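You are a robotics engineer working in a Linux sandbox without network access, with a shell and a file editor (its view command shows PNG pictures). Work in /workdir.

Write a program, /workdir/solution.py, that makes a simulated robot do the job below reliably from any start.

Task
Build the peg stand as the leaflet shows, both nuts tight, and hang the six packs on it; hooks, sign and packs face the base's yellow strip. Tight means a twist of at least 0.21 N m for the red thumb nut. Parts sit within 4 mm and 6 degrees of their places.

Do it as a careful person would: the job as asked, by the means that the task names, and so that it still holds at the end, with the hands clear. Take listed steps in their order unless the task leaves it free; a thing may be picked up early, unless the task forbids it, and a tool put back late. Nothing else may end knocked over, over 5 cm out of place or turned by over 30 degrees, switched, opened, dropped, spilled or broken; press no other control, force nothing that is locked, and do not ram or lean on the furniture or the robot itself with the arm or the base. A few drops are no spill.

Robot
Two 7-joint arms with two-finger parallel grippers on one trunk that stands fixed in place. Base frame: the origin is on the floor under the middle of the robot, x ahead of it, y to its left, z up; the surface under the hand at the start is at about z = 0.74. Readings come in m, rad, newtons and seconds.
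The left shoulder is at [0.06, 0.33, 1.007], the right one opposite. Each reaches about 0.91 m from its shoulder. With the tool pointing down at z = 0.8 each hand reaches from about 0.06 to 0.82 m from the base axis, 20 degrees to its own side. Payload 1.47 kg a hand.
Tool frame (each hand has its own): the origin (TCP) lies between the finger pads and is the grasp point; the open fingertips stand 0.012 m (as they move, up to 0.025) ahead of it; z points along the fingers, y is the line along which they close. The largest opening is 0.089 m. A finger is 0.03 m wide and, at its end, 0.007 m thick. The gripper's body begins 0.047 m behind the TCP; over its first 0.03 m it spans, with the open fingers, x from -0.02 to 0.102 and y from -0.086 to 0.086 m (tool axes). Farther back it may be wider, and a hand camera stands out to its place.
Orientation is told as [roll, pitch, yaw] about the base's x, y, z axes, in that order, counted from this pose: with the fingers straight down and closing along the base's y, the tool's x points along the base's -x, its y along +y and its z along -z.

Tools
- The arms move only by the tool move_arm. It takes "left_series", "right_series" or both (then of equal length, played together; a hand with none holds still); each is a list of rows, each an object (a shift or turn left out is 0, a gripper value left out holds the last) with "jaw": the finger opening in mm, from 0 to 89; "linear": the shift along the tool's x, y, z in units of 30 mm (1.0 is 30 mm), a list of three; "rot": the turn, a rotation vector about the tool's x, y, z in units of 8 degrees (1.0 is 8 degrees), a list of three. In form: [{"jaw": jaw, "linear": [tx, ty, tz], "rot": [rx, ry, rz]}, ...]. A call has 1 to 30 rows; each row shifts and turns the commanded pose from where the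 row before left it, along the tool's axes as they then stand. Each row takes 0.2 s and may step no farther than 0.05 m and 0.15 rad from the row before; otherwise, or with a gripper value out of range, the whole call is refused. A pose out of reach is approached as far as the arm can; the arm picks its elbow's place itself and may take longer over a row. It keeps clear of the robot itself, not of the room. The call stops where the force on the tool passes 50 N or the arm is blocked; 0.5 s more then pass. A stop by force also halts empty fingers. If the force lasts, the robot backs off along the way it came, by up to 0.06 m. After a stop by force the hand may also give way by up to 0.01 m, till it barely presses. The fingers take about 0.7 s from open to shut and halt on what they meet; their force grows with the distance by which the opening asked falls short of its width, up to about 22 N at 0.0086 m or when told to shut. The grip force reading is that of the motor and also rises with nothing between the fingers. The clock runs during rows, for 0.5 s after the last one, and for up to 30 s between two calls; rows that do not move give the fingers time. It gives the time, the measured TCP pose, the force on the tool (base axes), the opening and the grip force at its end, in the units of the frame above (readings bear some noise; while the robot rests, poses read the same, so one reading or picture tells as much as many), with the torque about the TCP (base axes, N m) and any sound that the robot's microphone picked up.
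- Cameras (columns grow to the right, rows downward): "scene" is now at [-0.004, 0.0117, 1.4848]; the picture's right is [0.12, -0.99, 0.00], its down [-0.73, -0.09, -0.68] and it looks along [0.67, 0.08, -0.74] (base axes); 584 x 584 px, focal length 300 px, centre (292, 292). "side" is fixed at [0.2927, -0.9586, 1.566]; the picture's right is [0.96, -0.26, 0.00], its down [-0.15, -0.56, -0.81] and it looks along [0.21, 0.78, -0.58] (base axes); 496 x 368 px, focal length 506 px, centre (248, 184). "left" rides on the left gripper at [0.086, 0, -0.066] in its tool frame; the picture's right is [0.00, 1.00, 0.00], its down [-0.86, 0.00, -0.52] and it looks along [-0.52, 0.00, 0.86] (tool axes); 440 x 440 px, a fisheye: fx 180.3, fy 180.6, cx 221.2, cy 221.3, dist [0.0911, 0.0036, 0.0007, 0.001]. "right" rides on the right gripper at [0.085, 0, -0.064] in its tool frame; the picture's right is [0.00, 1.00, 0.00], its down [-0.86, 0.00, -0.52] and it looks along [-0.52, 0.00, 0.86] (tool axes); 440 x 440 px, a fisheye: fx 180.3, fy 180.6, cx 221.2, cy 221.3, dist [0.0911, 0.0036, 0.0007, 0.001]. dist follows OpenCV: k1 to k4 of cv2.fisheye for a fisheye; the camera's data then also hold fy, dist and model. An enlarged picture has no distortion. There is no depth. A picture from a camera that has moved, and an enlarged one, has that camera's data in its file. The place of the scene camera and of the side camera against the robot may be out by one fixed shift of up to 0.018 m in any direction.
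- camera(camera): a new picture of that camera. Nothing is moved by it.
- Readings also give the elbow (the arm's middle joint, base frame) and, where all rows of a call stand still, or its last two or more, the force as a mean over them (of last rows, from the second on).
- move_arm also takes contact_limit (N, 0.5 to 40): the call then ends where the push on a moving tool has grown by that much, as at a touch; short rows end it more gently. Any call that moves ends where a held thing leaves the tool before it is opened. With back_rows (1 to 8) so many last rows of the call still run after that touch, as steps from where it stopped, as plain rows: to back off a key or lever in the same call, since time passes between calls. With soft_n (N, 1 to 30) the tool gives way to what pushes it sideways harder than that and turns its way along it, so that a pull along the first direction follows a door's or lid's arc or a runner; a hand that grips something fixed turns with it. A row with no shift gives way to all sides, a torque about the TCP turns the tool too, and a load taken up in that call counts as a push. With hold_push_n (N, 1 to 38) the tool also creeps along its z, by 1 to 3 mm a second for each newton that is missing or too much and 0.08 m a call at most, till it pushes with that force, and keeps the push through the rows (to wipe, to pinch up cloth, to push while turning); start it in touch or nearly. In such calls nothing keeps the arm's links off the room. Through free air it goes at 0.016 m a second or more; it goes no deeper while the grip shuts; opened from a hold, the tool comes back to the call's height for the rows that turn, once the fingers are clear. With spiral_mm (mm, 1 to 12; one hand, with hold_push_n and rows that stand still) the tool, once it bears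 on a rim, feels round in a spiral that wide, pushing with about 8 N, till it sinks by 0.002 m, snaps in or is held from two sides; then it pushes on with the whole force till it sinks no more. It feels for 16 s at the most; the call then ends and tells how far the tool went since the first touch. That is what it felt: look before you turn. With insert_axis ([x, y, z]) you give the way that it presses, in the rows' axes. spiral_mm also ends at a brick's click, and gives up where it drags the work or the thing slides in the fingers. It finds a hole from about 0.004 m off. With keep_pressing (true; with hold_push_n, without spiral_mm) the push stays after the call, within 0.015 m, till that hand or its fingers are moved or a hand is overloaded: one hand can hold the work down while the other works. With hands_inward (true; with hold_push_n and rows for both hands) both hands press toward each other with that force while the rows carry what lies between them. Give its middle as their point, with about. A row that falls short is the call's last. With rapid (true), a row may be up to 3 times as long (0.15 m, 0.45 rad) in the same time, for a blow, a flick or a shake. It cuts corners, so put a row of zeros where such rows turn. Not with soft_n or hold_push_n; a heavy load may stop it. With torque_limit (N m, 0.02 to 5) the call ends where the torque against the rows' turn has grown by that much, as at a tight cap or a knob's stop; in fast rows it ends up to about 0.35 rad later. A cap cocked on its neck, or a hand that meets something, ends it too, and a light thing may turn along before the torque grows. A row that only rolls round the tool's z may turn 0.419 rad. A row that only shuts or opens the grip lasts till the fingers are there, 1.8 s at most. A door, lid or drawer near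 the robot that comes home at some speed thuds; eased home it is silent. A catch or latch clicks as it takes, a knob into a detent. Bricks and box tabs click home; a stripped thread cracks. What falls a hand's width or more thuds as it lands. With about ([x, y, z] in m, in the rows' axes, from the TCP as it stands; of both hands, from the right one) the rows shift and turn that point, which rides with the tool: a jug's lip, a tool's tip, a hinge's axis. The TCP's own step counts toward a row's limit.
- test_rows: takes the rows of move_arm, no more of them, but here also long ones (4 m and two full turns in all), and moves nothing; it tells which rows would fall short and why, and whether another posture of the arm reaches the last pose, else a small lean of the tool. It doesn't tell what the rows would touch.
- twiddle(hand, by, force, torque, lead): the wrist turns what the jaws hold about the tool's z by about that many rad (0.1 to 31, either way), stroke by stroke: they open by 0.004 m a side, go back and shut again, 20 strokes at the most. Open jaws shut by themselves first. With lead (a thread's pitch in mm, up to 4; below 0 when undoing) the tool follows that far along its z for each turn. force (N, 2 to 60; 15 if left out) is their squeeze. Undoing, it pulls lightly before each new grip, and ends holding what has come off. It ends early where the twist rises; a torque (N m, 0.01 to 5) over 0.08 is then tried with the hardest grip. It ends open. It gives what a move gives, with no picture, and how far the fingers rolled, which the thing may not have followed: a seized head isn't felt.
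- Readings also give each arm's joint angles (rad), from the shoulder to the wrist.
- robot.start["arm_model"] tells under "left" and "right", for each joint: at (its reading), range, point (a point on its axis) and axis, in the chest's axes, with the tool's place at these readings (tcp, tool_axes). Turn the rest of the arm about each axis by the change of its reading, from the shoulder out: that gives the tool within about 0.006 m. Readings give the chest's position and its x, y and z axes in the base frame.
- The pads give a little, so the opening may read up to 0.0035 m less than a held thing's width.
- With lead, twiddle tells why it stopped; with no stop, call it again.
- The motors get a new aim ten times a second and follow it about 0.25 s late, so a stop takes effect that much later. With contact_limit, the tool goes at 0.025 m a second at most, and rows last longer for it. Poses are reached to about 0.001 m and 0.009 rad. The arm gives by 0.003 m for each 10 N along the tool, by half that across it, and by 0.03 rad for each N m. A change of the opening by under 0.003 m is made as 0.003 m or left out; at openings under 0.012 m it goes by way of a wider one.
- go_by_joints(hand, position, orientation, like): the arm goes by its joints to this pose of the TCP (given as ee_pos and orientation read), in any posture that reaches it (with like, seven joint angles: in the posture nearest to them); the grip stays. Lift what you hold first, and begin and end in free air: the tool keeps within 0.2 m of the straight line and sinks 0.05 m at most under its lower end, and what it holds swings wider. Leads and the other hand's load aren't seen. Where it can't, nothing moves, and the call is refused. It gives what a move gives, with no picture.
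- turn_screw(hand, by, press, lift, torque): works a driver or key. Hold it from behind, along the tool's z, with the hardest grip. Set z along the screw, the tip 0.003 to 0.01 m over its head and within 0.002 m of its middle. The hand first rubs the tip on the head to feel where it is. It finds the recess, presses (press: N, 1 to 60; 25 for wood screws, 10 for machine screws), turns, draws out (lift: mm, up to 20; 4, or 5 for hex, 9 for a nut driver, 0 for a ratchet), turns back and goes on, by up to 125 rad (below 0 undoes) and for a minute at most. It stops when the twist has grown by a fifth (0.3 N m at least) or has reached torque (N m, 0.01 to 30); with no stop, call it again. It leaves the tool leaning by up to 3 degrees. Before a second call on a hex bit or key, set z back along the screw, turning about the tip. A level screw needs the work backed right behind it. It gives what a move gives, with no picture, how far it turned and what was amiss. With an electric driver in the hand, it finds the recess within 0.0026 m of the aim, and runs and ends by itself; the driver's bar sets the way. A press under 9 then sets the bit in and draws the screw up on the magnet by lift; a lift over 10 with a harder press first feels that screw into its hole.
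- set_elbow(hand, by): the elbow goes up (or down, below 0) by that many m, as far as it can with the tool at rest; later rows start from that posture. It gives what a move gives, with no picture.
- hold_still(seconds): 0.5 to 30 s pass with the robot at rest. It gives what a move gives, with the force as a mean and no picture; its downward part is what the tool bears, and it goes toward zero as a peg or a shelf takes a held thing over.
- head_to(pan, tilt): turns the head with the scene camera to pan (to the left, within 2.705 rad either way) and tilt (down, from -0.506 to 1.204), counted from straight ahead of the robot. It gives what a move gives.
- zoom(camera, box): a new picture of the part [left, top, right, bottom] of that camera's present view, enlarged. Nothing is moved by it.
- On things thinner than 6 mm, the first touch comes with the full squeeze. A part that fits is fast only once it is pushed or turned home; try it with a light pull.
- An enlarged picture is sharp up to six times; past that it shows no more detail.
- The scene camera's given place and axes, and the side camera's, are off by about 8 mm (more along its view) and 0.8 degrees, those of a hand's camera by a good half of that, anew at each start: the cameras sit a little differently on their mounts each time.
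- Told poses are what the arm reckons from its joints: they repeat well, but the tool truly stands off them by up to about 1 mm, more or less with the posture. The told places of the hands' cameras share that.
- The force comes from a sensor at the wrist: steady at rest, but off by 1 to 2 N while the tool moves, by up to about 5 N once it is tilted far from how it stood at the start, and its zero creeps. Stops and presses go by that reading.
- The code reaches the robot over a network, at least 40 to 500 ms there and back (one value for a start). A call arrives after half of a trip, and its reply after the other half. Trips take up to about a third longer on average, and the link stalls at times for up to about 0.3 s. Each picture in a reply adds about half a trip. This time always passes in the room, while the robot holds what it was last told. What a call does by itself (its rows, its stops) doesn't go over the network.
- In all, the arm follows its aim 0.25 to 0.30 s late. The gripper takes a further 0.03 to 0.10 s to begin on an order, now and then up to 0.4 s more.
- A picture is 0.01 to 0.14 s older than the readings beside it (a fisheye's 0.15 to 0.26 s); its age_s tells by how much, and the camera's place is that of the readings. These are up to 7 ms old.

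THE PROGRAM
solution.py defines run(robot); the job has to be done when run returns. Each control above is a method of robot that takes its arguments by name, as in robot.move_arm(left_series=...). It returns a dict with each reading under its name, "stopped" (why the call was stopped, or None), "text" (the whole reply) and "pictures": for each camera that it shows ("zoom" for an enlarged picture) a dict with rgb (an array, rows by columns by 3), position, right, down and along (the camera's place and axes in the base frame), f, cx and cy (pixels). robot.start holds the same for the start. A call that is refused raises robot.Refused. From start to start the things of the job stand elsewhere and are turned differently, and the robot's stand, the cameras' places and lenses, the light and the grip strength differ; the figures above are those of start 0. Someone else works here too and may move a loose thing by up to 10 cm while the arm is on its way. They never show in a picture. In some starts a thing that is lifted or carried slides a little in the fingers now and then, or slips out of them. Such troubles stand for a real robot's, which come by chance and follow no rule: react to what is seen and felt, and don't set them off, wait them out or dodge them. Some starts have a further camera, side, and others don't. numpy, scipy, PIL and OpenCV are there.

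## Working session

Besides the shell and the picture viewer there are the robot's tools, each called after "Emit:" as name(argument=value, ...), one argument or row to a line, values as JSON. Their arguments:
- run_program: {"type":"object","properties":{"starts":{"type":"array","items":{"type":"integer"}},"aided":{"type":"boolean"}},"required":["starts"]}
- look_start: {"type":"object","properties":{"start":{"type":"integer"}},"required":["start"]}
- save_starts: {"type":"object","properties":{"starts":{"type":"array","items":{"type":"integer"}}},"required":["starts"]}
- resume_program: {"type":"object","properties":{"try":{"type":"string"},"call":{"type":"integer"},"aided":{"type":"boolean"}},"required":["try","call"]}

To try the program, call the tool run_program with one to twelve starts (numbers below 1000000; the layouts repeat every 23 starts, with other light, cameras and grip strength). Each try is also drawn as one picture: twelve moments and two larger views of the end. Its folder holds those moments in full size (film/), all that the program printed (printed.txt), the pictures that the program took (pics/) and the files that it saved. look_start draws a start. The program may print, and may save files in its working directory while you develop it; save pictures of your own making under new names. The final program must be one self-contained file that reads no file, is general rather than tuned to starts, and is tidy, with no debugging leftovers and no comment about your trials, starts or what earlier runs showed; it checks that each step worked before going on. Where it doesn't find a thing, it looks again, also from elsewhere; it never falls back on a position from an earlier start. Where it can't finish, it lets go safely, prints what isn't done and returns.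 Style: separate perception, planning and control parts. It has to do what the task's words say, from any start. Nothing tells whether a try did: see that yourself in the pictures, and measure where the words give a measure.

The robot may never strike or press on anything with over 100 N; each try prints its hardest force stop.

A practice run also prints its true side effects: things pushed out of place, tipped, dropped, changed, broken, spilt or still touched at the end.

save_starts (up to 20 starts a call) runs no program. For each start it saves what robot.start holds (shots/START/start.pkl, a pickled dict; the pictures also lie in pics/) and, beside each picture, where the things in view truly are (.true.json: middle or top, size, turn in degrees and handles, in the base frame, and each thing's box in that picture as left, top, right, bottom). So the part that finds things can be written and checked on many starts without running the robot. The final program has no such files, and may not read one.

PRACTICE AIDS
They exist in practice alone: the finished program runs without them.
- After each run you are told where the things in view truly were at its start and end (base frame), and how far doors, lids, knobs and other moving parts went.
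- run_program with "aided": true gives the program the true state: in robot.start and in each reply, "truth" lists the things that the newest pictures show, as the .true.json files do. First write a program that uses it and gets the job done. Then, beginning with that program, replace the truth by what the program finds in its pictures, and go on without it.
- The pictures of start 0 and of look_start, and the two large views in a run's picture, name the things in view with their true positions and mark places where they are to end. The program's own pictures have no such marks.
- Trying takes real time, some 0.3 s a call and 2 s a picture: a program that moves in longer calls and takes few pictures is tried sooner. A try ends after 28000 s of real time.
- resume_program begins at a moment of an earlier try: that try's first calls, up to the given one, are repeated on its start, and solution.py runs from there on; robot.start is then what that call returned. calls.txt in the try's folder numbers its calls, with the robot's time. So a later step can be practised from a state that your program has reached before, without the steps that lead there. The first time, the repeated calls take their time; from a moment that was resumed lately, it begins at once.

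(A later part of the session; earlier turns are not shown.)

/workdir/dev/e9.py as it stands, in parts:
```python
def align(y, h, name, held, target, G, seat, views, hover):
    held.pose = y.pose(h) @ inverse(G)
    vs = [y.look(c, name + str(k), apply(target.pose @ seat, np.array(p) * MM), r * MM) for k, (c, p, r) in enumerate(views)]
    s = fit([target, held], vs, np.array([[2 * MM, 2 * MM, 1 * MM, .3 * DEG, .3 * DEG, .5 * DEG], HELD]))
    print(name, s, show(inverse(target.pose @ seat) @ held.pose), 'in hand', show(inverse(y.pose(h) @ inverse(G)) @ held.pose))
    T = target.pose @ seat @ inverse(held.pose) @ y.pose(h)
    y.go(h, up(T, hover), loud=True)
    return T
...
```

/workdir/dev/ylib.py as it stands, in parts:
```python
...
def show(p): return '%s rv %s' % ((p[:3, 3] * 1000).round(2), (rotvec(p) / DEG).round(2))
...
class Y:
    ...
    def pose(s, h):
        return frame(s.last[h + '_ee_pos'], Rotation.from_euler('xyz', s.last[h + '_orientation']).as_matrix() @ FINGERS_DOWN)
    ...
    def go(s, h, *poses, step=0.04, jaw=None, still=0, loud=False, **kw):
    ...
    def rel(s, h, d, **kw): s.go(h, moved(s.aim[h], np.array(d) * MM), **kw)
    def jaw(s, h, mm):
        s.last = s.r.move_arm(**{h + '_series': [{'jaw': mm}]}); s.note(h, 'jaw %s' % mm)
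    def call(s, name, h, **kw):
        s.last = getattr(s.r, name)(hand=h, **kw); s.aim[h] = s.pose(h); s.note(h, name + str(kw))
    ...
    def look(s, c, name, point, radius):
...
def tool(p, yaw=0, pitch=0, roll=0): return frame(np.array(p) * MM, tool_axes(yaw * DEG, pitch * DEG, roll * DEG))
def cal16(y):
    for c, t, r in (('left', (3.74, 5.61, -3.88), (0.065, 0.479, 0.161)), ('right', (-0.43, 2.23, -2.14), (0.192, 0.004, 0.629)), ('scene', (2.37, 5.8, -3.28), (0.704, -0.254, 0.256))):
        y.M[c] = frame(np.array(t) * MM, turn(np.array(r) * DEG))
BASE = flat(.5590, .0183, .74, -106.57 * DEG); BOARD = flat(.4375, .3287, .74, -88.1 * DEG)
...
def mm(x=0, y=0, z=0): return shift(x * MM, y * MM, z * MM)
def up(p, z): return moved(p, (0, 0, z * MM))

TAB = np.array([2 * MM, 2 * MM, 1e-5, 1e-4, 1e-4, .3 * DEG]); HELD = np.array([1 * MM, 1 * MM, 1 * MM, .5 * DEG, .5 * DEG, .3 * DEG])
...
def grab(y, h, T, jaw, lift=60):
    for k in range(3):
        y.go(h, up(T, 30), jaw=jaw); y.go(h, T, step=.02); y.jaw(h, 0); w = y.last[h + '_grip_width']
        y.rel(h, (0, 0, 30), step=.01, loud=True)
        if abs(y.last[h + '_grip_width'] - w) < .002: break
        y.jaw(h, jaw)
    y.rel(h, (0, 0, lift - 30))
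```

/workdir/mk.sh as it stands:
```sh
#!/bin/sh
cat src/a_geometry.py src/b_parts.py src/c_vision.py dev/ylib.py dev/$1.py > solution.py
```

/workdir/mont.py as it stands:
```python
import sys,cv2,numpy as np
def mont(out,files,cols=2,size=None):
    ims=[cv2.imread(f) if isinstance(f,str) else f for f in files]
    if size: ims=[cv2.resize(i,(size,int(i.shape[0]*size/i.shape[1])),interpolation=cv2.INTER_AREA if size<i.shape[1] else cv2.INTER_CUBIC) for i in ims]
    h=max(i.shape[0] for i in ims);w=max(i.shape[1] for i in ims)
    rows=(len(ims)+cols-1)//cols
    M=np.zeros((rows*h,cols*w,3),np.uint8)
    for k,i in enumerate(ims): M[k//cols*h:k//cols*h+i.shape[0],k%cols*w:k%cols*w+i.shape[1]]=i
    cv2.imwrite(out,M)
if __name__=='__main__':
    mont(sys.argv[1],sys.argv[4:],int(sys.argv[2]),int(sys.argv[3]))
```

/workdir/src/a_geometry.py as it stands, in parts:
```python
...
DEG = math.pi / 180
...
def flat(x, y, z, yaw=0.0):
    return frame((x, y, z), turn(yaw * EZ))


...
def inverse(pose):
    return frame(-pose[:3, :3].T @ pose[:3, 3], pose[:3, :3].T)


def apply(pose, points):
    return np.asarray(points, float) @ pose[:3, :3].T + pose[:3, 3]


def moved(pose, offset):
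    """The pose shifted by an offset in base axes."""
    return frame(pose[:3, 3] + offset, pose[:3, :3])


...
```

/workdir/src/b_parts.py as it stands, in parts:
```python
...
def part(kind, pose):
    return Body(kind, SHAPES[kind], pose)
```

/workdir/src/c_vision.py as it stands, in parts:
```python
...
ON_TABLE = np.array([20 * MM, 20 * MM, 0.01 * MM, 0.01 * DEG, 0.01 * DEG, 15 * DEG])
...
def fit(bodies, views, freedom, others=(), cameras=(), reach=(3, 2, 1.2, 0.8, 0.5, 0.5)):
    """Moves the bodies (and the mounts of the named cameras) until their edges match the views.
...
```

```bash
cd /workdir/runs/012_start16 && cut -c1-260 log.txt; python3 ../../mont.py /tmp/a.png 6 280 hk*.png sg*.png n*.png; tail -3 calls.txt
```

```text
hk [0.5925 0.5233] [-0.03  2.92 20.14] rv [ 0.38 -0.02 -0.44] in hand [-2.01  0.47 -1.76] rv [ 0.09 -0.05 -0.04]
206 go  e[ 1.   1.3 -0.3] [572.5 -69.  950. ] F -0.1 0.2 -0.2 T -0.03 -0.03 -0.02 w 26.4  
208 go [5] e[0.5 0.6 2. ] [572.  -69.7 929.3] F -0.5 0.1 2.7 T -0.01 -0.08 -0.01 w 26.4  
209 jaw 45 [572.1 -69.4 927.2] F -0.1 0.0 0.1 T 0.0 -0.01 -0.01 w 44.9  
218 jaw 0 [383.5  31.4 778.2] F -0.1 0.2 0.0 T -0.04 -0.02 0.0 w 2.9  
219 go  e[-0.2  0.8  0.4] [383.8  31.5 808.4] F -0.1 0.1 -0.7 T -0.03 -0.02 -0.02 w 2.9  
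sg [0.6636 0.8237] [-1.77 -0.02 26.81] rv [-0.32  0.08  0.81] in hand [-1.45  0.    0.98] rv [ 0.11 -0.1   0.53]
227 go  e[ 0.4  0.6 -0.5] [595.4   7.6 970.7] F 0.0 0.1 -0.5 T -0.02 -0.01 -0.01 w 2.9  
230 go [5] e[0.5 0.5 3.7] [595.5   7.5 948.9] F -0.1 0.2 0.2 T 0.01 -0.03 -0.03 w 2.9 row 7 (left hand): the force on the tool changed by as much as was asked 
231 jaw 25 [595.5   7.5 948.9] F 0.0 -0.1 0.0 T 0.0 0.0 -0.01 w 24.7  
[0.6538] [302.19 319.45 752.  ] rv [ 0. -0. 90.]
243 jaw 0 [301.9 320.7 780.6] F -0.1 0.0 0.0 T -0.01 -0.02 0.0 w 28.1  
245 go  e[0.2 1.4 1.6] [302.4 320.8 811.6] F 0.0 0.0 -0.4 T -0.01 0.0 -0.02 w 28.1  
nt [0.7132 0.5478] [0.51 1.01 6.07] rv [ 0.14 -0.29 -0.23] in hand [-1.06 -0.14 -0.69] rv [-0.04 -0.18 -0.  ]
253 go  e[ 0.1 -0.4  0.4] [632.9 133.2 962.7] F 0.0 0.0 -0.2 T -0.01 0.0 -0.01 w 28.1  
255 go [4] e[ 0.5 -0.2  6.1] [633.3 133.4 953.4] F 0.2 0.3 0.6 T -0.06 -0.04 0.0 w 28.1 row 5 (left hand): the force on the tool changed by as much as was asked 
139 253.3 s move_arm
140 255.3 s move_arm
141 255.7 s zoom
```

View /tmp/a.png

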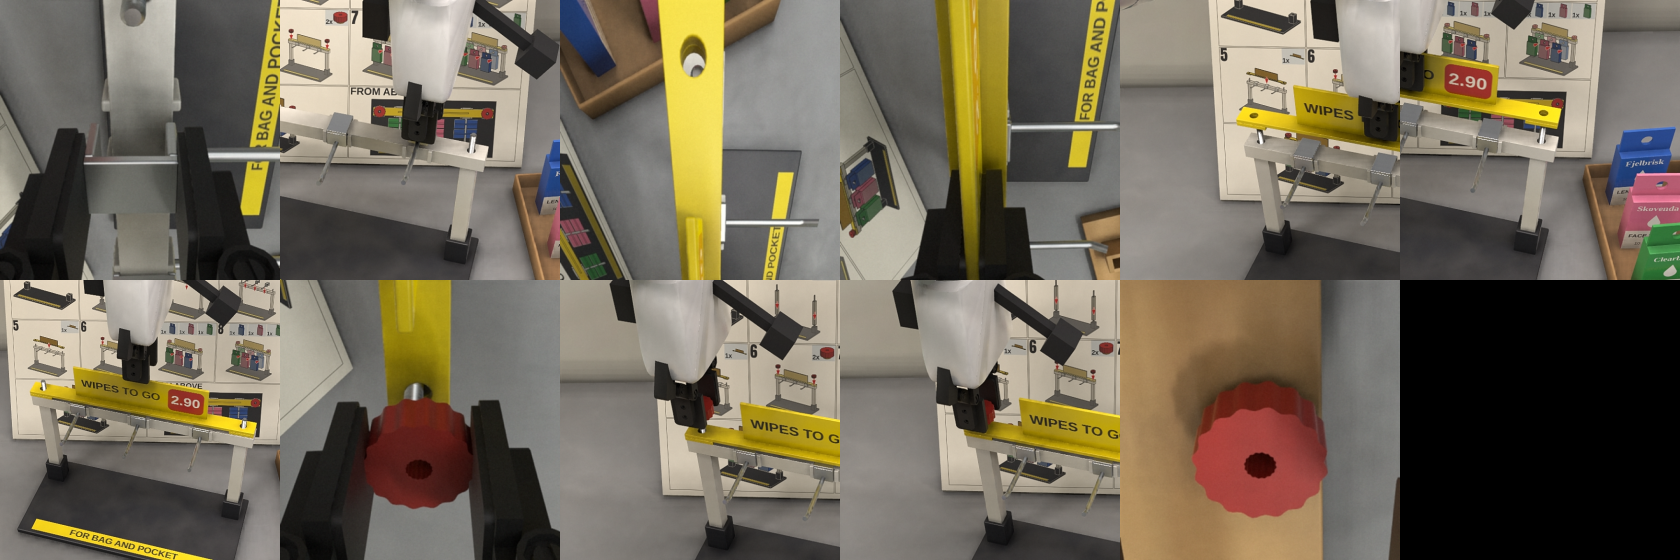

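```bash
cd /workdir && cat > dev/e10.py <<'E'
def run(robot):
    sys.stdout = open('log.txt', 'w')
    y = Y(robot); cal16(y)
    BASE[:3, 3] += (-.002, 0, 0); P = apply(BASE, (-.13, .04, .185))
    for k in range(3):
        y.call('twiddle', 'left', by=25, lead=1.0, torque=0.3, force=15); print(y.last['stopped'], y.last['left_orientation'])
        y.look('scene', 'tw%d' % k, P, .05); y.look('left', 'twl%d' % k, P, .03)
        if y.last['stopped']: break
    print(y.last['text'])
    sys.stdout.flush()
E
./mk.sh e10
```

```text
(no output)
```

Emit:
resume_program(
  try="012_start16",
  call=140,
)

```text
start 16: the program ran to its end; ended at 260 s after 4 calls; force stops 0; side effects: none; picture: runs/013_start16/film.png
truly, at the start (base frame, m): peg stand base middle [0.559, 0.018, 0.762], turned -107.0 degrees; white post middle [0.516, 0.376, 0.842], turned -89.0 degrees; white post middle [0.518, 0.286, 0.842], turned -89.0 degrees; cross bar middle [0.303, -0.023, 0.748], turned -88.0 degrees; header sign middle [0.384, 0.032, 0.766], turned -98.0 degrees; peg hook middle [0.406, 0.388, 0.775], turned -89.0 degrees; green hand wipes pack middle [0.502, -0.252, 0.798], turned -85.0 degrees; green hand wipes pack middle [0.636, -0.336, 0.798], turned -90.0 degrees; peg hook middle [0.407, 0.328, 0.775], turned -89.0 degrees; pink face wipes pack middle [0.506, -0.342, 0.798], turned -85.0 degrees; pink face wipes pack middle [0.566, -0.249, 0.798], turned -90.0 degrees; peg hook middle [0.409, 0.268, 0.775], turned -89.0 degrees; blue lens wipes pack middle [0.631, -0.246, 0.798], turned -85.0 degrees; blue lens wipes pack middle [0.571, -0.339, 0.798], turned -90.0 degrees; red thumb nut middle [0.457, 0.461, 0.748], turned 43.0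 degrees; red thumb nut middle [0.302, 0.319, 0.76], turned -31.0 degrees
truly, at the end (base frame, m): peg stand base middle [0.558, 0.019, 0.762], turned -107.0 degrees; white post middle [0.559, -0.117, 0.84], turned -107.0 degrees; white post middle [0.634, 0.131, 0.84], turned -107.0 degrees; cross bar middle [0.595, 0.007, 0.903], turned -107.0 degrees; header sign middle [0.384, 0.032, 0.766], turned -98.0 degrees; peg hook middle [0.577, 0.317, 0.753], turned -91.0 degrees; green hand wipes pack middle [0.502, -0.252, 0.798], turned -85.0 degrees; green hand wipes pack middle [0.636, -0.336, 0.798], turned -90.0 degrees; peg hook middle [0.566, 0.016, 0.904], turned -107.0 degrees; pink face wipes pack middle [0.506, -0.342, 0.798], turned -85.0 degrees; pink face wipes pack middle [0.566, -0.249, 0.798], turned -90.0 degrees; peg hook middle [0.589, 0.093, 0.904], turned -107.0 degrees; blue lens wipes pack middle [0.631, -0.246, 0.798], turned -85.0 degrees; blue lens wipes pack middle [0.571, -0.339, 0.798], turned -90.0 degrees; red thumb nut middle [0.457, 0.461, 0.748], turned 43.0 degrees; red thumb nut middle [0.302, 0.319, 0.76], turned -31.0 degrees
```

```bash
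cd /workdir/runs/013_start16 && cut -c1-600 log.txt | grep -v "^right\|^chest"; python3 ../../mont.py /tmp/a.png 6 280 tw*.png; tail -3 calls.txt
```

```text
258 twiddle{'by': 25, 'lead': 1.0, 'torque': 0.3, 'force': 15} [482.8 473.3 979.3] F 0.0 0.2 -0.1 T -0.03 -0.01 0.0 w 0.0 e shut, and hold nothing {'fingers rolled': 0.0, 'strokes': 0}
the jaws are shut, and hold nothing [-0.005, -0.005, 1.522]
clock: 258.0
left_ee_pos: [0.4828, 0.4733, 0.9793]
left_orientation: [-0.005, -0.005, 1.522]
left_wrist_force: [0.0, 0.2, -0.1]
left_mean force: [0.01, 0.21, -0.02]
left_ft_torque: [-0.03, -0.01, 0.0]
left_grip_width: 0.0
left_finger_force: 21.3
left_joint angles: [0.096, -0.098, -0.408, 2.107, -0.047, 1.117, -1.908]
left_elbow: [0.081, 0.3491, 1.3031]
head pan, tilt: [0.0, 0.88]
fingers rolled: 0.0
strokes: 0
stopped: the jaws are shut, and hold nothing
142 258.3 s camera
143 258.9 s zoom
144 259.5 s zoom
```

```bash
cd /workdir && cp dev/e9.py dev/e10.py && python3 - <<'E'
s=open('dev/e10.py').read()
s=s.replace("    sys.stdout.flush()\n","""    P = apply(BASE, (-.13, .04, .185))
    for k in range(3):
        y.call('twiddle', 'left', by=25, lead=1.0, torque=0.3, force=15); print(y.last['stopped'], y.last['left_orientation'])
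        y.look('scene', 'tw%d' % k, P, .05); y.look('left', 'twl%d' % k, P, .03)
        if y.last['stopped']: break
    print(y.last['text'][-500:])
    y.rel('left', (0, 0, 50)); y.go('left', tool([300, 500, 1050], 80))
    G = tool([0, -3, 88], 90, 15); h = 'right'
    for i, (K, d) in enumerate([(flat(.502, -.252, .744, -85 * DEG), 27), (flat(.506, -.342, .744, -85 * DEG), 51.5)]):
        y.go(h, up(K @ G, 170), jaw=75); y.go(h, up(K @ G, 50)); k = part('pack', K)
        v = y.look(h, 'pk%da' % i, apply(K, (0, 0, .07)), .06); print(fit([k], [v], ON_TABLE), show(k.pose)); K = k.pose
        grab(y, h, K @ G, 72, 90)
        hook = part('hook', bar.pose @ mm(-80, 0, 16)); seat = mm(0, -85, -9 - 94)
        y.go(h, hook.pose @ mm(0, -20) @ seat @ G, hook.pose @ seat @ G)
        T = align(y, h, 'pk%d' % i, k, hook, G, seat, [(h, (0, 20, 90), 60), ('scene', (0, 20, 70), 90)], 0)
        G2 = inverse(hook.pose @ seat) @ T
        y.go(h, hook.pose @ mm(0, -73, -103) @ G2, hook.pose @ mm(0, -63, -108) @ G2, hook.pose @ mm(0, -d, -108) @ G2, step=.005, contact_limit=3)
        y.rel(h, (0, 0, -3)); y.look(h, 'pk%dc' % i, apply(hook.pose, (0, -.04, -.02)), .06)
        y.jaw(h, 64); y.go(h, y.aim[h] @ mm(0, 0, -50), step=.02); y.look('scene', 'pk%dd' % i, apply(hook.pose, (0, -.04, -.05)), .1)
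        y.go(h, moved(y.aim[h], (-.1, 0, .05)))
    sys.stdout.flush()
""")
open('dev/e10.py','w').write(s)
E
./mk.sh e10; python3 -c "import solution"
```

```text
(no output)
```

Emit:
resume_program(
  try="011_start16",
  call=104,
)

```text
start 16: the program ran to its end; ended at 345 s after 81 calls; force stops 0; side effects: pegs green broken; pegs nut is still touched; picture: runs/014_start16/film.png
truly, at the start (base frame, m): peg stand base middle [0.559, 0.018, 0.762], turned -107.0 degrees; white post middle [0.516, 0.376, 0.842], turned -89.0 degrees; white post middle [0.518, 0.286, 0.842], turned -89.0 degrees; cross bar middle [0.303, -0.023, 0.748], turned -88.0 degrees; header sign middle [0.384, 0.032, 0.766], turned -98.0 degrees; peg hook middle [0.406, 0.388, 0.775], turned -89.0 degrees; green hand wipes pack middle [0.502, -0.252, 0.798], turned -85.0 degrees; green hand wipes pack middle [0.636, -0.336, 0.798], turned -90.0 degrees; peg hook middle [0.407, 0.328, 0.775], turned -89.0 degrees; pink face wipes pack middle [0.506, -0.342, 0.798], turned -85.0 degrees; pink face wipes pack middle [0.566, -0.249, 0.798], turned -90.0 degrees; peg hook middle [0.409, 0.268, 0.775], turned -89.0 degrees; blue lens wipes pack middle [0.631, -0.246, 0.798], turned -85.0 degrees; blue lens wipes pack middle [0.571, -0.339, 0.798], turned -90.0 degrees; red thumb nut middle [0.457, 0.461, 0.748], turned 43.0 degrees; red thumb nut middle [0.302, 0.319, 0.76], turned -31.0 degrees
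truly, at the end (base frame, m): peg stand base middle [0.615, 0.195, 0.762], turned -125.0 degrees; white post middle [0.574, 0.065, 0.84], turned -125.0 degrees; white post middle [0.722, 0.279, 0.84], turned -125.0 degrees; cross bar middle [0.649, 0.173, 0.903], turned -125.0 degrees; header sign middle [0.65, 0.172, 0.937], turned -125.0 degrees; peg hook middle [0.578, 0.125, 0.904], turned -125.0 degrees; green hand wipes pack middle [0.467, 0.144, 0.757], turned -107.0 degrees; green hand wipes pack middle [0.636, -0.336, 0.798], turned -90.0 degrees; peg hook middle [0.624, 0.191, 0.904], turned -125.0 degrees; pink face wipes pack middle [0.531, 0.116, 0.804], turned -108.0 degrees; pink face wipes pack middle [0.567, -0.249, 0.798], turned -90.0 degrees; peg hook middle [0.67, 0.257, 0.904], turned -125.0 degrees; blue lens wipes pack middle [0.631, -0.246, 0.798], turned -85.0 degrees; blue lens wipes pack middle [0.571, -0.339, 0.798], turned -90.0 degrees; red thumb nut middle [0.457, 0.461, 0.748], turned 43.0 degrees; red thumb nut middle [0.301, 0.502, 1.026], turned 98.0 degrees
```

```bash
cd /workdir/runs/014_start16 && tail -n +14 log.txt | cut -c1-400 | grep -v "^right\|^chest"; python3 ../../mont.py /tmp/a.png 7 240 tw*.png pk*.png; tail -1 calls.txt
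```

```text
251 go  e[ 0.2 -0.1 -0.1] [302.3 319.1 809.9] F -0.1 0.2 -0.3 T -0.05 -0.03 -0.01 w 28.1  
nt [0.5057 0.4204] [-0.51  1.15  7.76] rv [-0.12 -0.44  0.97] in hand [-0.48 -0.4   1.13] rv [ 0.   -0.19 -0.  ]
259 go  e[-0.4  1.   0.8] [633.1 134.8 960.5] F -0.1 0.5 -0.4 T -0.08 0.0 -0.01 w 28.1  
260 go [4] e[ 0.8  0.2 13.9] [634.3 134.  958.6] F -0.1 0.2 0.1 T -0.02 0.02 -0.02 w 28.1 row 4 (left hand): the force on the tool changed by as much as was asked 
280 twiddle{'by': 25, 'lead': 1.0, 'torque': 0.3, 'force': 15} [633.8 139.1 955.8] F 0.1 1.3 0.1 T -0.01 -0.02 -0.01 w 16.8 ut on nothing {'fingers rolled': 1.047, 'strokes': 1}
the grip shut on nothing [-0.002, -0.002, -2.911]
tion: [0.002, -0.002, -1.222]
head pan, tilt: [0.0, 0.88]
fingers rolled: 1.047
strokes: 1
stopped: the grip shut on nothing
[0.9302] [ 500.99 -253.63  744.  ] rv [  0.    -0.   -84.51]
298 jaw 0 [ 497.7 -253.4  832.8] F 0.2 -0.5 0.7 T 0.07 0.08 0.01 w 53.5  
300 go  e[0.  0.8 0. ] [ 498.  -253.1  862. ] F 0.4 -0.4 -0.3 T 0.07 0.07 0.01 w 53.5  
304 go  e[-6.8 -0.6  8. ] [526.7 109.3 904. ] F -21.1 -18.1 19.1 T 0.45 0.04 0.38 w 49.9  {'heard': 'crack'}
pk0 [0.043  0.3391] [ 1.91 -4.97  7.31] rv [-0.8   0.41  0.62] in hand [ 0.29  1.26 -1.17] rv [-0.43 -0.35  0.03]
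307 go  e[0.6 1.7 5.7] [531.6 112.5 902.3] F -23.2 -18.5 26.8 T 0.75 -0.05 0.69 w 49.7  
308 go [3] e[-56.3  16.4  11.6] [530.4 110.9 903.3] F -7.7 -10.5 8.0 T 0.24 0.14 0.09 w 49.9 row 2 (right hand): the force on the tool changed by as much as was asked 
309 go  e[0.1 0.3 2.5] [530.5 111.2 902.8] F -10.4 -12.5 11.7 T 0.29 -0.01 0.14 w 49.7  
312 jaw 64 [529.4 109.9 902.1] F -0.1 -2.7 0.8 T 0.05 0.04 -0.02 w 64.3  
313 go  e[ 1.5  2.1 -2. ] [518.7 115.5 946.5] F 0.3 -0.6 -0.1 T 0.05 0.04 0.01 w 64.1  
316 go  e[ 1.5  2.2 -2.4] [418.7 115.6 996.1] F 0.4 0.0 -0.1 T 0.0 0.07 -0.01 w 64.1  
319 go  e[1.2 2.1 1.3] [ 504.2 -340.2 1003.3] F 0.1 0.0 0.0 T 0.0 0.03 -0.02 w 75.1  
321 go  e[2.  2.4 0.9] [ 505.  -339.9  882.9] F 0.5 -0.2 0.4 T 0.03 0.08 0.0 w 75.1  
[0.9477] [ 505.68 -343.23  744.  ] rv [ -0.     0.   -84.54]
323 go  e[2.  1.9 1.1] [ 504.7 -341.6  863.1] F 0.5 -0.1 0.4 T 0.02 0.1 0.0 w 72.0  
324 go  e[2.1 1.5 1. ] [ 504.8 -342.   833. ] F 0.6 -0.6 0.6 T 0.07 0.1 0.02 w 72.0  
326 jaw 0 [ 504.7 -342.1  833.5] F 0.6 -0.4 0.9 T 0.04 0.12 0.01 w 54.0  
328 go  e[1.5 2.  0.7] [ 504.2 -341.5  862.7] F 0.4 -0.2 0.0 T 0.03 0.08 0.0 w 54.0  
329 go  e[1.3 1.9 0.4] [ 504.  -341.6  922.4] F 0.3 -0.1 0.0 T 0.02 0.06 0.0 w 54.0  
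333 go  e[-2.7  3.6 -3.9] [530.8 113.5 892.1] F -8.6 -2.7 0.1 T 0.16 0.1 0.34 w 52.8  
pk1 [0.1079 0.3195] [-2.46 -3.26 -7.32] rv [-0.29 -0.59  0.53] in hand [-1.45  0.7  -2.35] rv [-0.26 -0.05 -0.03]
336 go  e[-1.9  3.5 -5. ] [530.6 113.  894.4] F -5.3 -2.1 -0.6 T 0.04 0.05 0.16 w 52.8  
337 go [3] e[-34.4  12.8  -0.2] [530.3 112.9 894.3] F -3.0 -2.4 0.0 T 0.03 0.05 0.07 w 52.8 row 3 (right hand): the force on the tool changed by as much as was asked 
341 jaw 64 [528.5 110.6 890.8] F -6.2 -7.3 0.1 T 0.11 0.0 0.13 w 62.4  
185 344.6 s move_arm
```

View /tmp/a.png

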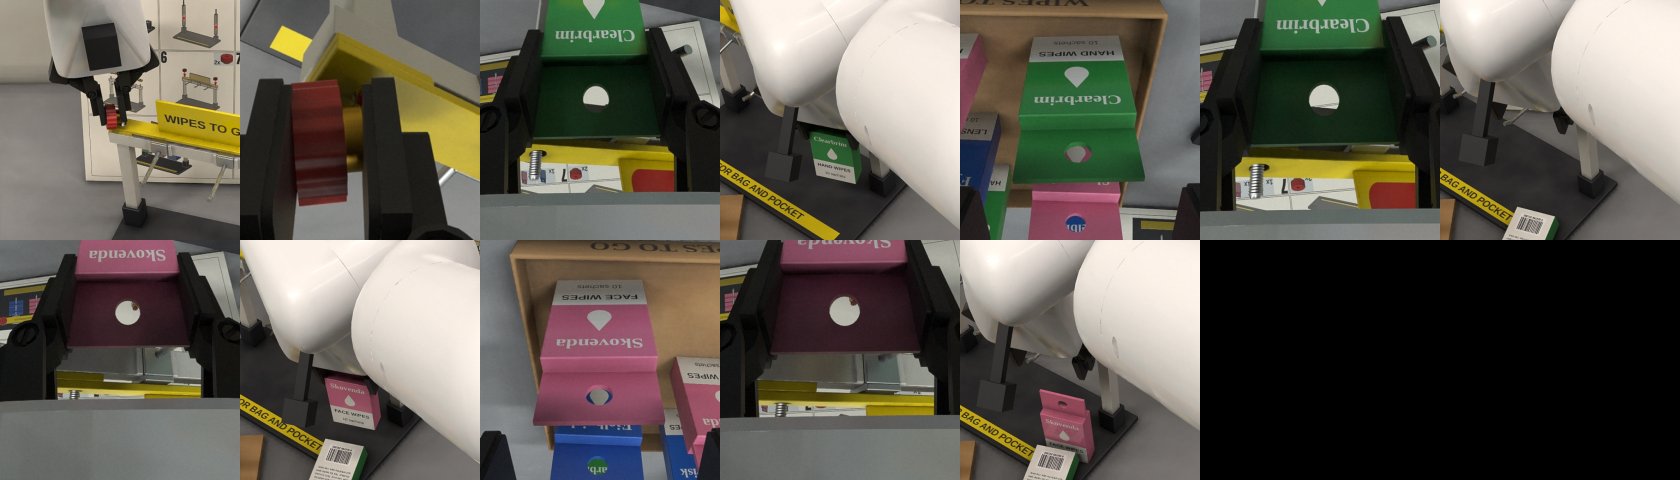

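```bash
cd /workdir; head -14 runs/014_start16/log.txt | cut -c1-200; sed -n '120,150p' runs/014_start16/calls.txt | tr '\n' ';'
```

```text
hk [0.5708 0.4562] [ 0.13  2.95 19.03] rv [ 0.54 -0.18 -0.22] in hand [-1.28  0.51 -2.2 ] rv [ 0.3  -0.18  0.17]
206 go  e[ 0.1  0.6 -0.2] [571.9 -69.1 950.4] F 0.1 0.2 0.1 T -0.04 0.01 -0.02 w 26.4  
208 go [5] e[0.3 0.4 0.7] [572.1 -69.3 928.3] F -0.2 -0.2 0.4 T -0.03 -0.03 -0.02 w 26.4  
210 jaw 45 [572.  -69.3 928.4] F -0.1 0.1 0.1 T -0.02 -0.02 -0.02 w 44.9  
218 jaw 0 [383.9  31.  778.9] F -0.1 0.0 -0.1 T -0.04 -0.04 0.0 w 2.9  
219 go  e[-0.6 -0.2  1.4] [383.4  30.5 809.4] F -0.1 0.2 -0.7 T -0.04 -0.01 -0.01 w 2.9  
sg [0.6485 0.5746] [-1.85 -0.05 25.68] rv [-0.25 -0.14  0.68] in hand [-1.88  0.33 -1.36] rv [ 0.23 -0.27  0.36]
227 go  e[-0.3 -0.2  0.9] [594.4   6.4 974.4] F 0.0 0.1 -0.7 T -0.03 0.01 -0.02 w 2.9  
229 go [5] e[ 0.4  0.3 16.8] [595.1   6.9 964.3] F -0.3 -0.1 0.9 T 0.16 -0.08 0.0 w 2.9 row 6 (left hand): the force on the tool changed by as much as was asked 
236 go [10, 4] e[  3.7   0.8 -11.1] [598.8   7.7 953.2] F -0.1 0.3 0.2 T -0.05 0.0 0.0 w 2.9 row 7 (left hand): it sank and bears again, or is held from two sides {'ool went since the first touch': [0
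237 jaw 25 [598.7   7.7 953.1] F 0.1 0.1 -0.3 T -0.03 0.01 -0.01 w 24.7  
[0.641] [302.06 319.16 752.  ] rv [ 0. -0. 90.]
249 jaw 0 [302.  319.1 779.9] F -0.1 0.1 0.2 T -0.02 -0.01 -0.01 w 28.1  
251 go  e[ 0.2 -0.1 -0.1] [302.3 319.1 809.9] F -0.1 0.2 -0.3 T -0.05 -0.03 -0.01 w 28.1  
120 224.5 s zoom;121 225.1 s zoom;122 225.7 s zoom;123 227.1 s move_arm;124 229.1 s move_arm;125 236.1 s move_arm;126 237.4 s move_arm;127 238.7 s move_arm;128 239.1 s zoom;129 242.6 s move_arm;130 244.5 s move_arm;131 244.9 s zoom;132 246.2 s move_arm;133 247.5 s move_arm;134 249.0 s move_arm;135 250.8 s move_arm;136 252.7 s move_arm;137 256.4 s move_arm;138 256.8 s zoom;139 257.3 s zoom;140 258.7 s move_arm;141 260.3 s move_arm;142 260.7 s zoom;143 279.9 s twiddle;144 280.2 s zoom;145 280.8 s zoom;146 282.4 s move_arm;147 286.4 s move_arm;148 290.3 s move_arm;149 292.0 s move_arm;150 292.4 s zoom;
```

```bash
cd /workdir
cp dev/e9.py dev/e11.py && python3 - <<'E'
s=open('dev/e11.py').read()
s=s.replace("    sys.stdout.flush()\n","""    P = apply(BASE, (-.13, .04, .185))
    if y.pose('left')[2, 3] > T[2, 3] - .004: y.go('left', y.aim['left'], still=6, hold_push_n=8, spiral_mm=3)
    if y.pose('left')[2, 3] > T[2, 3] - .004: return
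    for k in range(4):
        y.call('twiddle', 'left', by=25, lead=1.0, torque=0.3, force=15); print(y.last['stopped'], y.last['left_orientation'])
        y.look('scene', 'tw%d' % k, P, .05); y.look('left', 'twl%d' % k, P, .03)
        if y.last['stopped']: break
    y.jaw('left', 45); y.rel('left', (0, 0, 50)); y.go('left', tool([400, 300, 1050], 80), tool([300, 500, 1050], 80))
    G = tool([0, -3, 88], 90, 15); h = 'right'
    for i, (K, d) in enumerate([(flat(.502, -.252, .744, -85 * DEG), 27), (flat(.506, -.342, .744, -85 * DEG), 51.5)]):
        y.go(h, up(K @ G, 170), jaw=75); y.go(h, up(K @ G, 50)); k = part('pack', K)
        v = y.look(h, 'pk%da' % i, apply(K, (0, 0, .07)), .06); print(fit([k], [v], ON_TABLE), show(k.pose)); K = k.pose
        y.go(h, up(K @ G, 30)); y.go(h, K @ G, step=.02)
        for w in ((56, 55, 54, 53) if i == 0 else (52,)):
            y.jaw(h, 66); y.jaw(h, w); print('force', y.last[h + '_finger_force'])
        y.rel(h, (0, 0, 90), step=.02, loud=True)
        hook = part('hook', bar.pose @ mm(-80, 0, 16)); seat = mm(0, -85, -9 - 94)
        y.go(h, hook.pose @ mm(0, -30) @ seat @ G); y.go(h, hook.pose @ seat @ G, contact_limit=4)
        k.pose = y.pose(h) @ inverse(G); sg = part('sign', bar.pose @ mm(0, 0, 16))
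        v = y.look(h, 'pk%db' % i, apply(hook.pose, (0, -.06, -.01)), .08); print(fit([k, sg], [v], np.array([HELD, TAB])), show(inverse(y.pose(h) @ inverse(G)) @ k.pose), show(inverse(bar.pose) @ sg.pose))
        G2 = inverse(k.pose) @ y.pose(h)
        y.go(h, hook.pose @ mm(0, -73, -103) @ G2, hook.pose @ mm(0, -63, -108) @ G2, hook.pose @ mm(0, -d, -108) @ G2, step=.005, contact_limit=3)
        y.look(h, 'pk%dc' % i, apply(hook.pose, (0, -.04, -.02)), .06)
        if y.last['stopped']: return
        y.rel(h, (0, 0, -3), loud=True)
        y.jaw(h, 64); y.go(h, y.aim[h] @ mm(0, 0, -50), step=.02); y.look(h, 'pk%dd' % i, apply(hook.pose, (0, -.04, -.03)), .07)
        y.go(h, moved(y.aim[h], (-.1, 0, .05)))
    sys.stdout.flush()
""")
open('dev/e11.py','w').write(s)
E
./mk.sh e11; python3 -c "import solution"
```

```text
(no output)
```

Emit:
resume_program(
  try="011_start16",
  call=104,
)

```text
start 16: the program ran to its end; ended at 472 s after 69 calls; force stops 0; side effects: pegs green is still touched; pegs hook is still touched; picture: runs/015_start16/film.png
truly, at the start (base frame, m): peg stand base middle [0.559, 0.018, 0.762], turned -107.0 degrees; white post middle [0.516, 0.376, 0.842], turned -89.0 degrees; white post middle [0.518, 0.286, 0.842], turned -89.0 degrees; cross bar middle [0.303, -0.023, 0.748], turned -88.0 degrees; header sign middle [0.384, 0.032, 0.766], turned -98.0 degrees; peg hook middle [0.406, 0.388, 0.775], turned -89.0 degrees; green hand wipes pack middle [0.502, -0.252, 0.798], turned -85.0 degrees; green hand wipes pack middle [0.636, -0.336, 0.798], turned -90.0 degrees; peg hook middle [0.407, 0.328, 0.775], turned -89.0 degrees; pink face wipes pack middle [0.506, -0.342, 0.798], turned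 -85.0 degrees; pink face wipes pack middle [0.566, -0.249, 0.798], turned -90.0 degrees; peg hook middle [0.409, 0.268, 0.775], turned -89.0 degrees; blue lens wipes pack middle [0.631, -0.246, 0.798], turned -85.0 degrees; blue lens wipes pack middle [0.571, -0.339, 0.798], turned -90.0 degrees; red thumb nut middle [0.457, 0.461, 0.748], turned 43.0 degrees; red thumb nut middle [0.302, 0.319, 0.76], turned -31.0 degrees
truly, at the end (base frame, m): peg stand base middle [0.6, 0.193, 0.762], turned -126.0 degrees; white post middle [0.557, 0.064, 0.841], turned -126.0 degrees; white post middle [0.709, 0.275, 0.841], turned -127.0 degrees; cross bar middle [0.634, 0.169, 0.903], turned -125.0 degrees; header sign middle [0.633, 0.169, 0.938], turned -125.0 degrees; peg hook middle [0.563, 0.122, 0.905], turned -126.0 degrees; green hand wipes pack middle [0.509, 0.117, 0.862], turned -107.0 degrees; green hand wipes pack middle [0.636, -0.336, 0.798], turned -90.0 degrees; peg hook middle [0.609, 0.186, 0.904], turned -125.0 degrees; pink face wipes pack middle [0.506, -0.342, 0.798], turned -85.0 degrees; pink face wipes pack middle [0.566, -0.249, 0.798], turned -90.0 degrees; peg hook middle [0.655, 0.252, 0.904], turned -125.0 degrees; blue lens wipes pack middle [0.631, -0.246, 0.798], turned -85.0 degrees; blue lens wipes pack middle [0.571, -0.339, 0.798], turned -90.0 degrees; red thumb nut middle [0.457, 0.461, 0.748], turned 43.0 degrees; red thumb nut middle [0.709, 0.275, 0.927], turned -86.0 degrees
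```

```bash
cd /workdir/runs/015_start16 && tail -n +12 log.txt | cut -c1-330 | grep -v "jaw 66"; python3 ../../mont.py /tmp/a.png 6 260 tw*.png pk*.png; tail -1 calls.txt
```

```text
252 go  e[-0.5  2.3 -7.6] [594.7   9.4 990.9] F 0.2 0.1 -0.3 T -0.02 0.03 -0.02 w 24.7  
256 go  e[ 0.5 -1.4  1.5] [ 302.5  317.6 1001.5] F 0.0 0.3 -0.2 T -0.05 0.0 -0.01 w 24.7  
258 go  e[ 0.5 -0.8  2.4] [302.5 318.2 812.4] F 0.0 0.2 -0.1 T -0.04 0.01 -0.01 w 49.9  
[0.6538] [302.17 319.25 752.  ] rv [ 0. -0. 90.]
264 jaw 0 [301.6 319.1 781.6] F -0.2 0.2 -0.4 T -0.06 -0.04 -0.01 w 28.1  
266 go  e[-0.2 -0.2  1.9] [302.  319.1 811.9] F 0.1 0.1 -0.2 T -0.02 0.0 -0.01 w 28.1  
nt [0.7588 0.5032] [0.8  1.36 6.28] rv [ 0.11 -0.17  0.37] in hand [-0.25 -0.14 -0.09] rv [-0.02 -0.08 -0.  ]
274 go  e[ 0.4  0.5 -0. ] [633.5 133.3 961.9] F -0.1 0.2 -0.1 T -0.03 -0.01 -0.02 w 28.1  
276 go [4] e[0.9 0.  7.2] [634.  132.8 954.1] F 0.3 0.2 0.0 T -0.05 0.0 -0.02 w 28.1 row 5 (left hand): the force on the tool changed by as much as was asked 
339 twiddle{'by': 25, 'lead': 1.0, 'torque': 0.3, 'force': 15} [633.3 131.1 952.5] F 0.2 -0.1 -0.4 T 0.0 0.03 -0.01 w 42.0  {'fingers rolled': 17.104, 'strokes': 6}
None [0.007, 0.004, -0.115]
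401 twiddle{'by': 25, 'lead': 1.0, 'torque': 0.3, 'force': 15} [633.7 131.6 950.3] F 0.1 0.2 -0.3 T -0.03 -0.01 -0.03 w 42.0  {'fingers rolled': 15.708, 'strokes': 6}
None [-0.011, -0.005, -0.12]
436 twiddle{'by': 25, 'lead': 1.0, 'torque': 0.3, 'force': 15} [633.4 132.5 950. ] F -0.2 0.4 -0.1 T -0.07 -0.04 -0.01 w 42.5 t the wrist rose to the torque asked for {'fingers rolled': 4.957, 'strokes': 4}
the twist at the wrist rose to the torque asked for [0.002, 0.005, 1.709]
439 jaw 45 [633.4 132.6 950. ] F 0.0 0.2 -0.1 T -0.04 -0.01 -0.01 w 45.1  
[0.9244] [ 501.11 -252.75  744.  ] rv [ -0.    0.  -84.4]
454 jaw 56 [ 498.2 -252.7  832.3] F 0.4 -0.2 0.7 T 0.01 0.08 0.0 w 55.9  
force 0.5
457 jaw 55 [ 498.2 -252.7  832.3] F 0.5 -0.5 1.0 T 0.07 0.12 0.02 w 55.7  
force 1.9
460 jaw 54 [ 498.2 -252.6  832.4] F 0.2 -0.4 1.0 T 0.06 0.09 0.01 w 55.7  
force 4.6
462 jaw 53 [ 498.2 -252.6  832.5] F -0.1 -0.2 1.6 T 0.04 0.1 0.0 w 55.2  
force 9.8
464 go  e[-0.1  0.3  1.1] [ 498.  -252.7  923.1] F 0.6 -0.5 0.1 T 0.07 0.12 0.01 w 55.2  
470 go [4] e[-27.2   8.4   0.7] [506.1 118.2 896.9] F -0.7 -0.4 0.1 T 0.07 0.08 0.04 w 55.2 row 1 (right hand): the force on the tool changed by as much as was asked 
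[0.6356 0.2299] [-0.14  1.78 -0.6 ] rv [-0.66 -0.22  0.01] [-1.39  1.13 16.  ] rv [-0.    0.   -0.04]
472 go [3] e[-80.3  24.    5. ] [505.9 117.9 896.7] F -0.6 0.1 -0.1 T 0.06 0.1 0.04 w 55.2 row 2 (right hand): the force on the tool changed by as much as was asked 
173 472.0 s zoom
```

```bash
cd /workdir/runs/015_start16 && ls film | tr '\n' ' '; tail -12 calls.txt | tr '\n' ';'; python3 ../../mont.py /tmp/a.png 4 400 $(ls film/*.png | tail -4) tw2.png twl2.png pk0b.png pk0c.png
```

```text
00_199s.png 01_204s.png 02_215s.png 03_226s.png 04_249s.png 05_262s.png 06_276s.png 07_339s.png 08_401s.png 09_436s.png 10_460s.png 11_472s.png 162 455.8 s move_arm;163 457.1 s move_arm;164 458.4 s move_arm;165 459.7 s move_arm;166 461.0 s move_arm;167 462.3 s move_arm;168 464.4 s move_arm;169 468.3 s move_arm;170 469.7 s move_arm;171 470.1 s zoom;172 471.6 s move_arm;173 472.0 s zoom;
```

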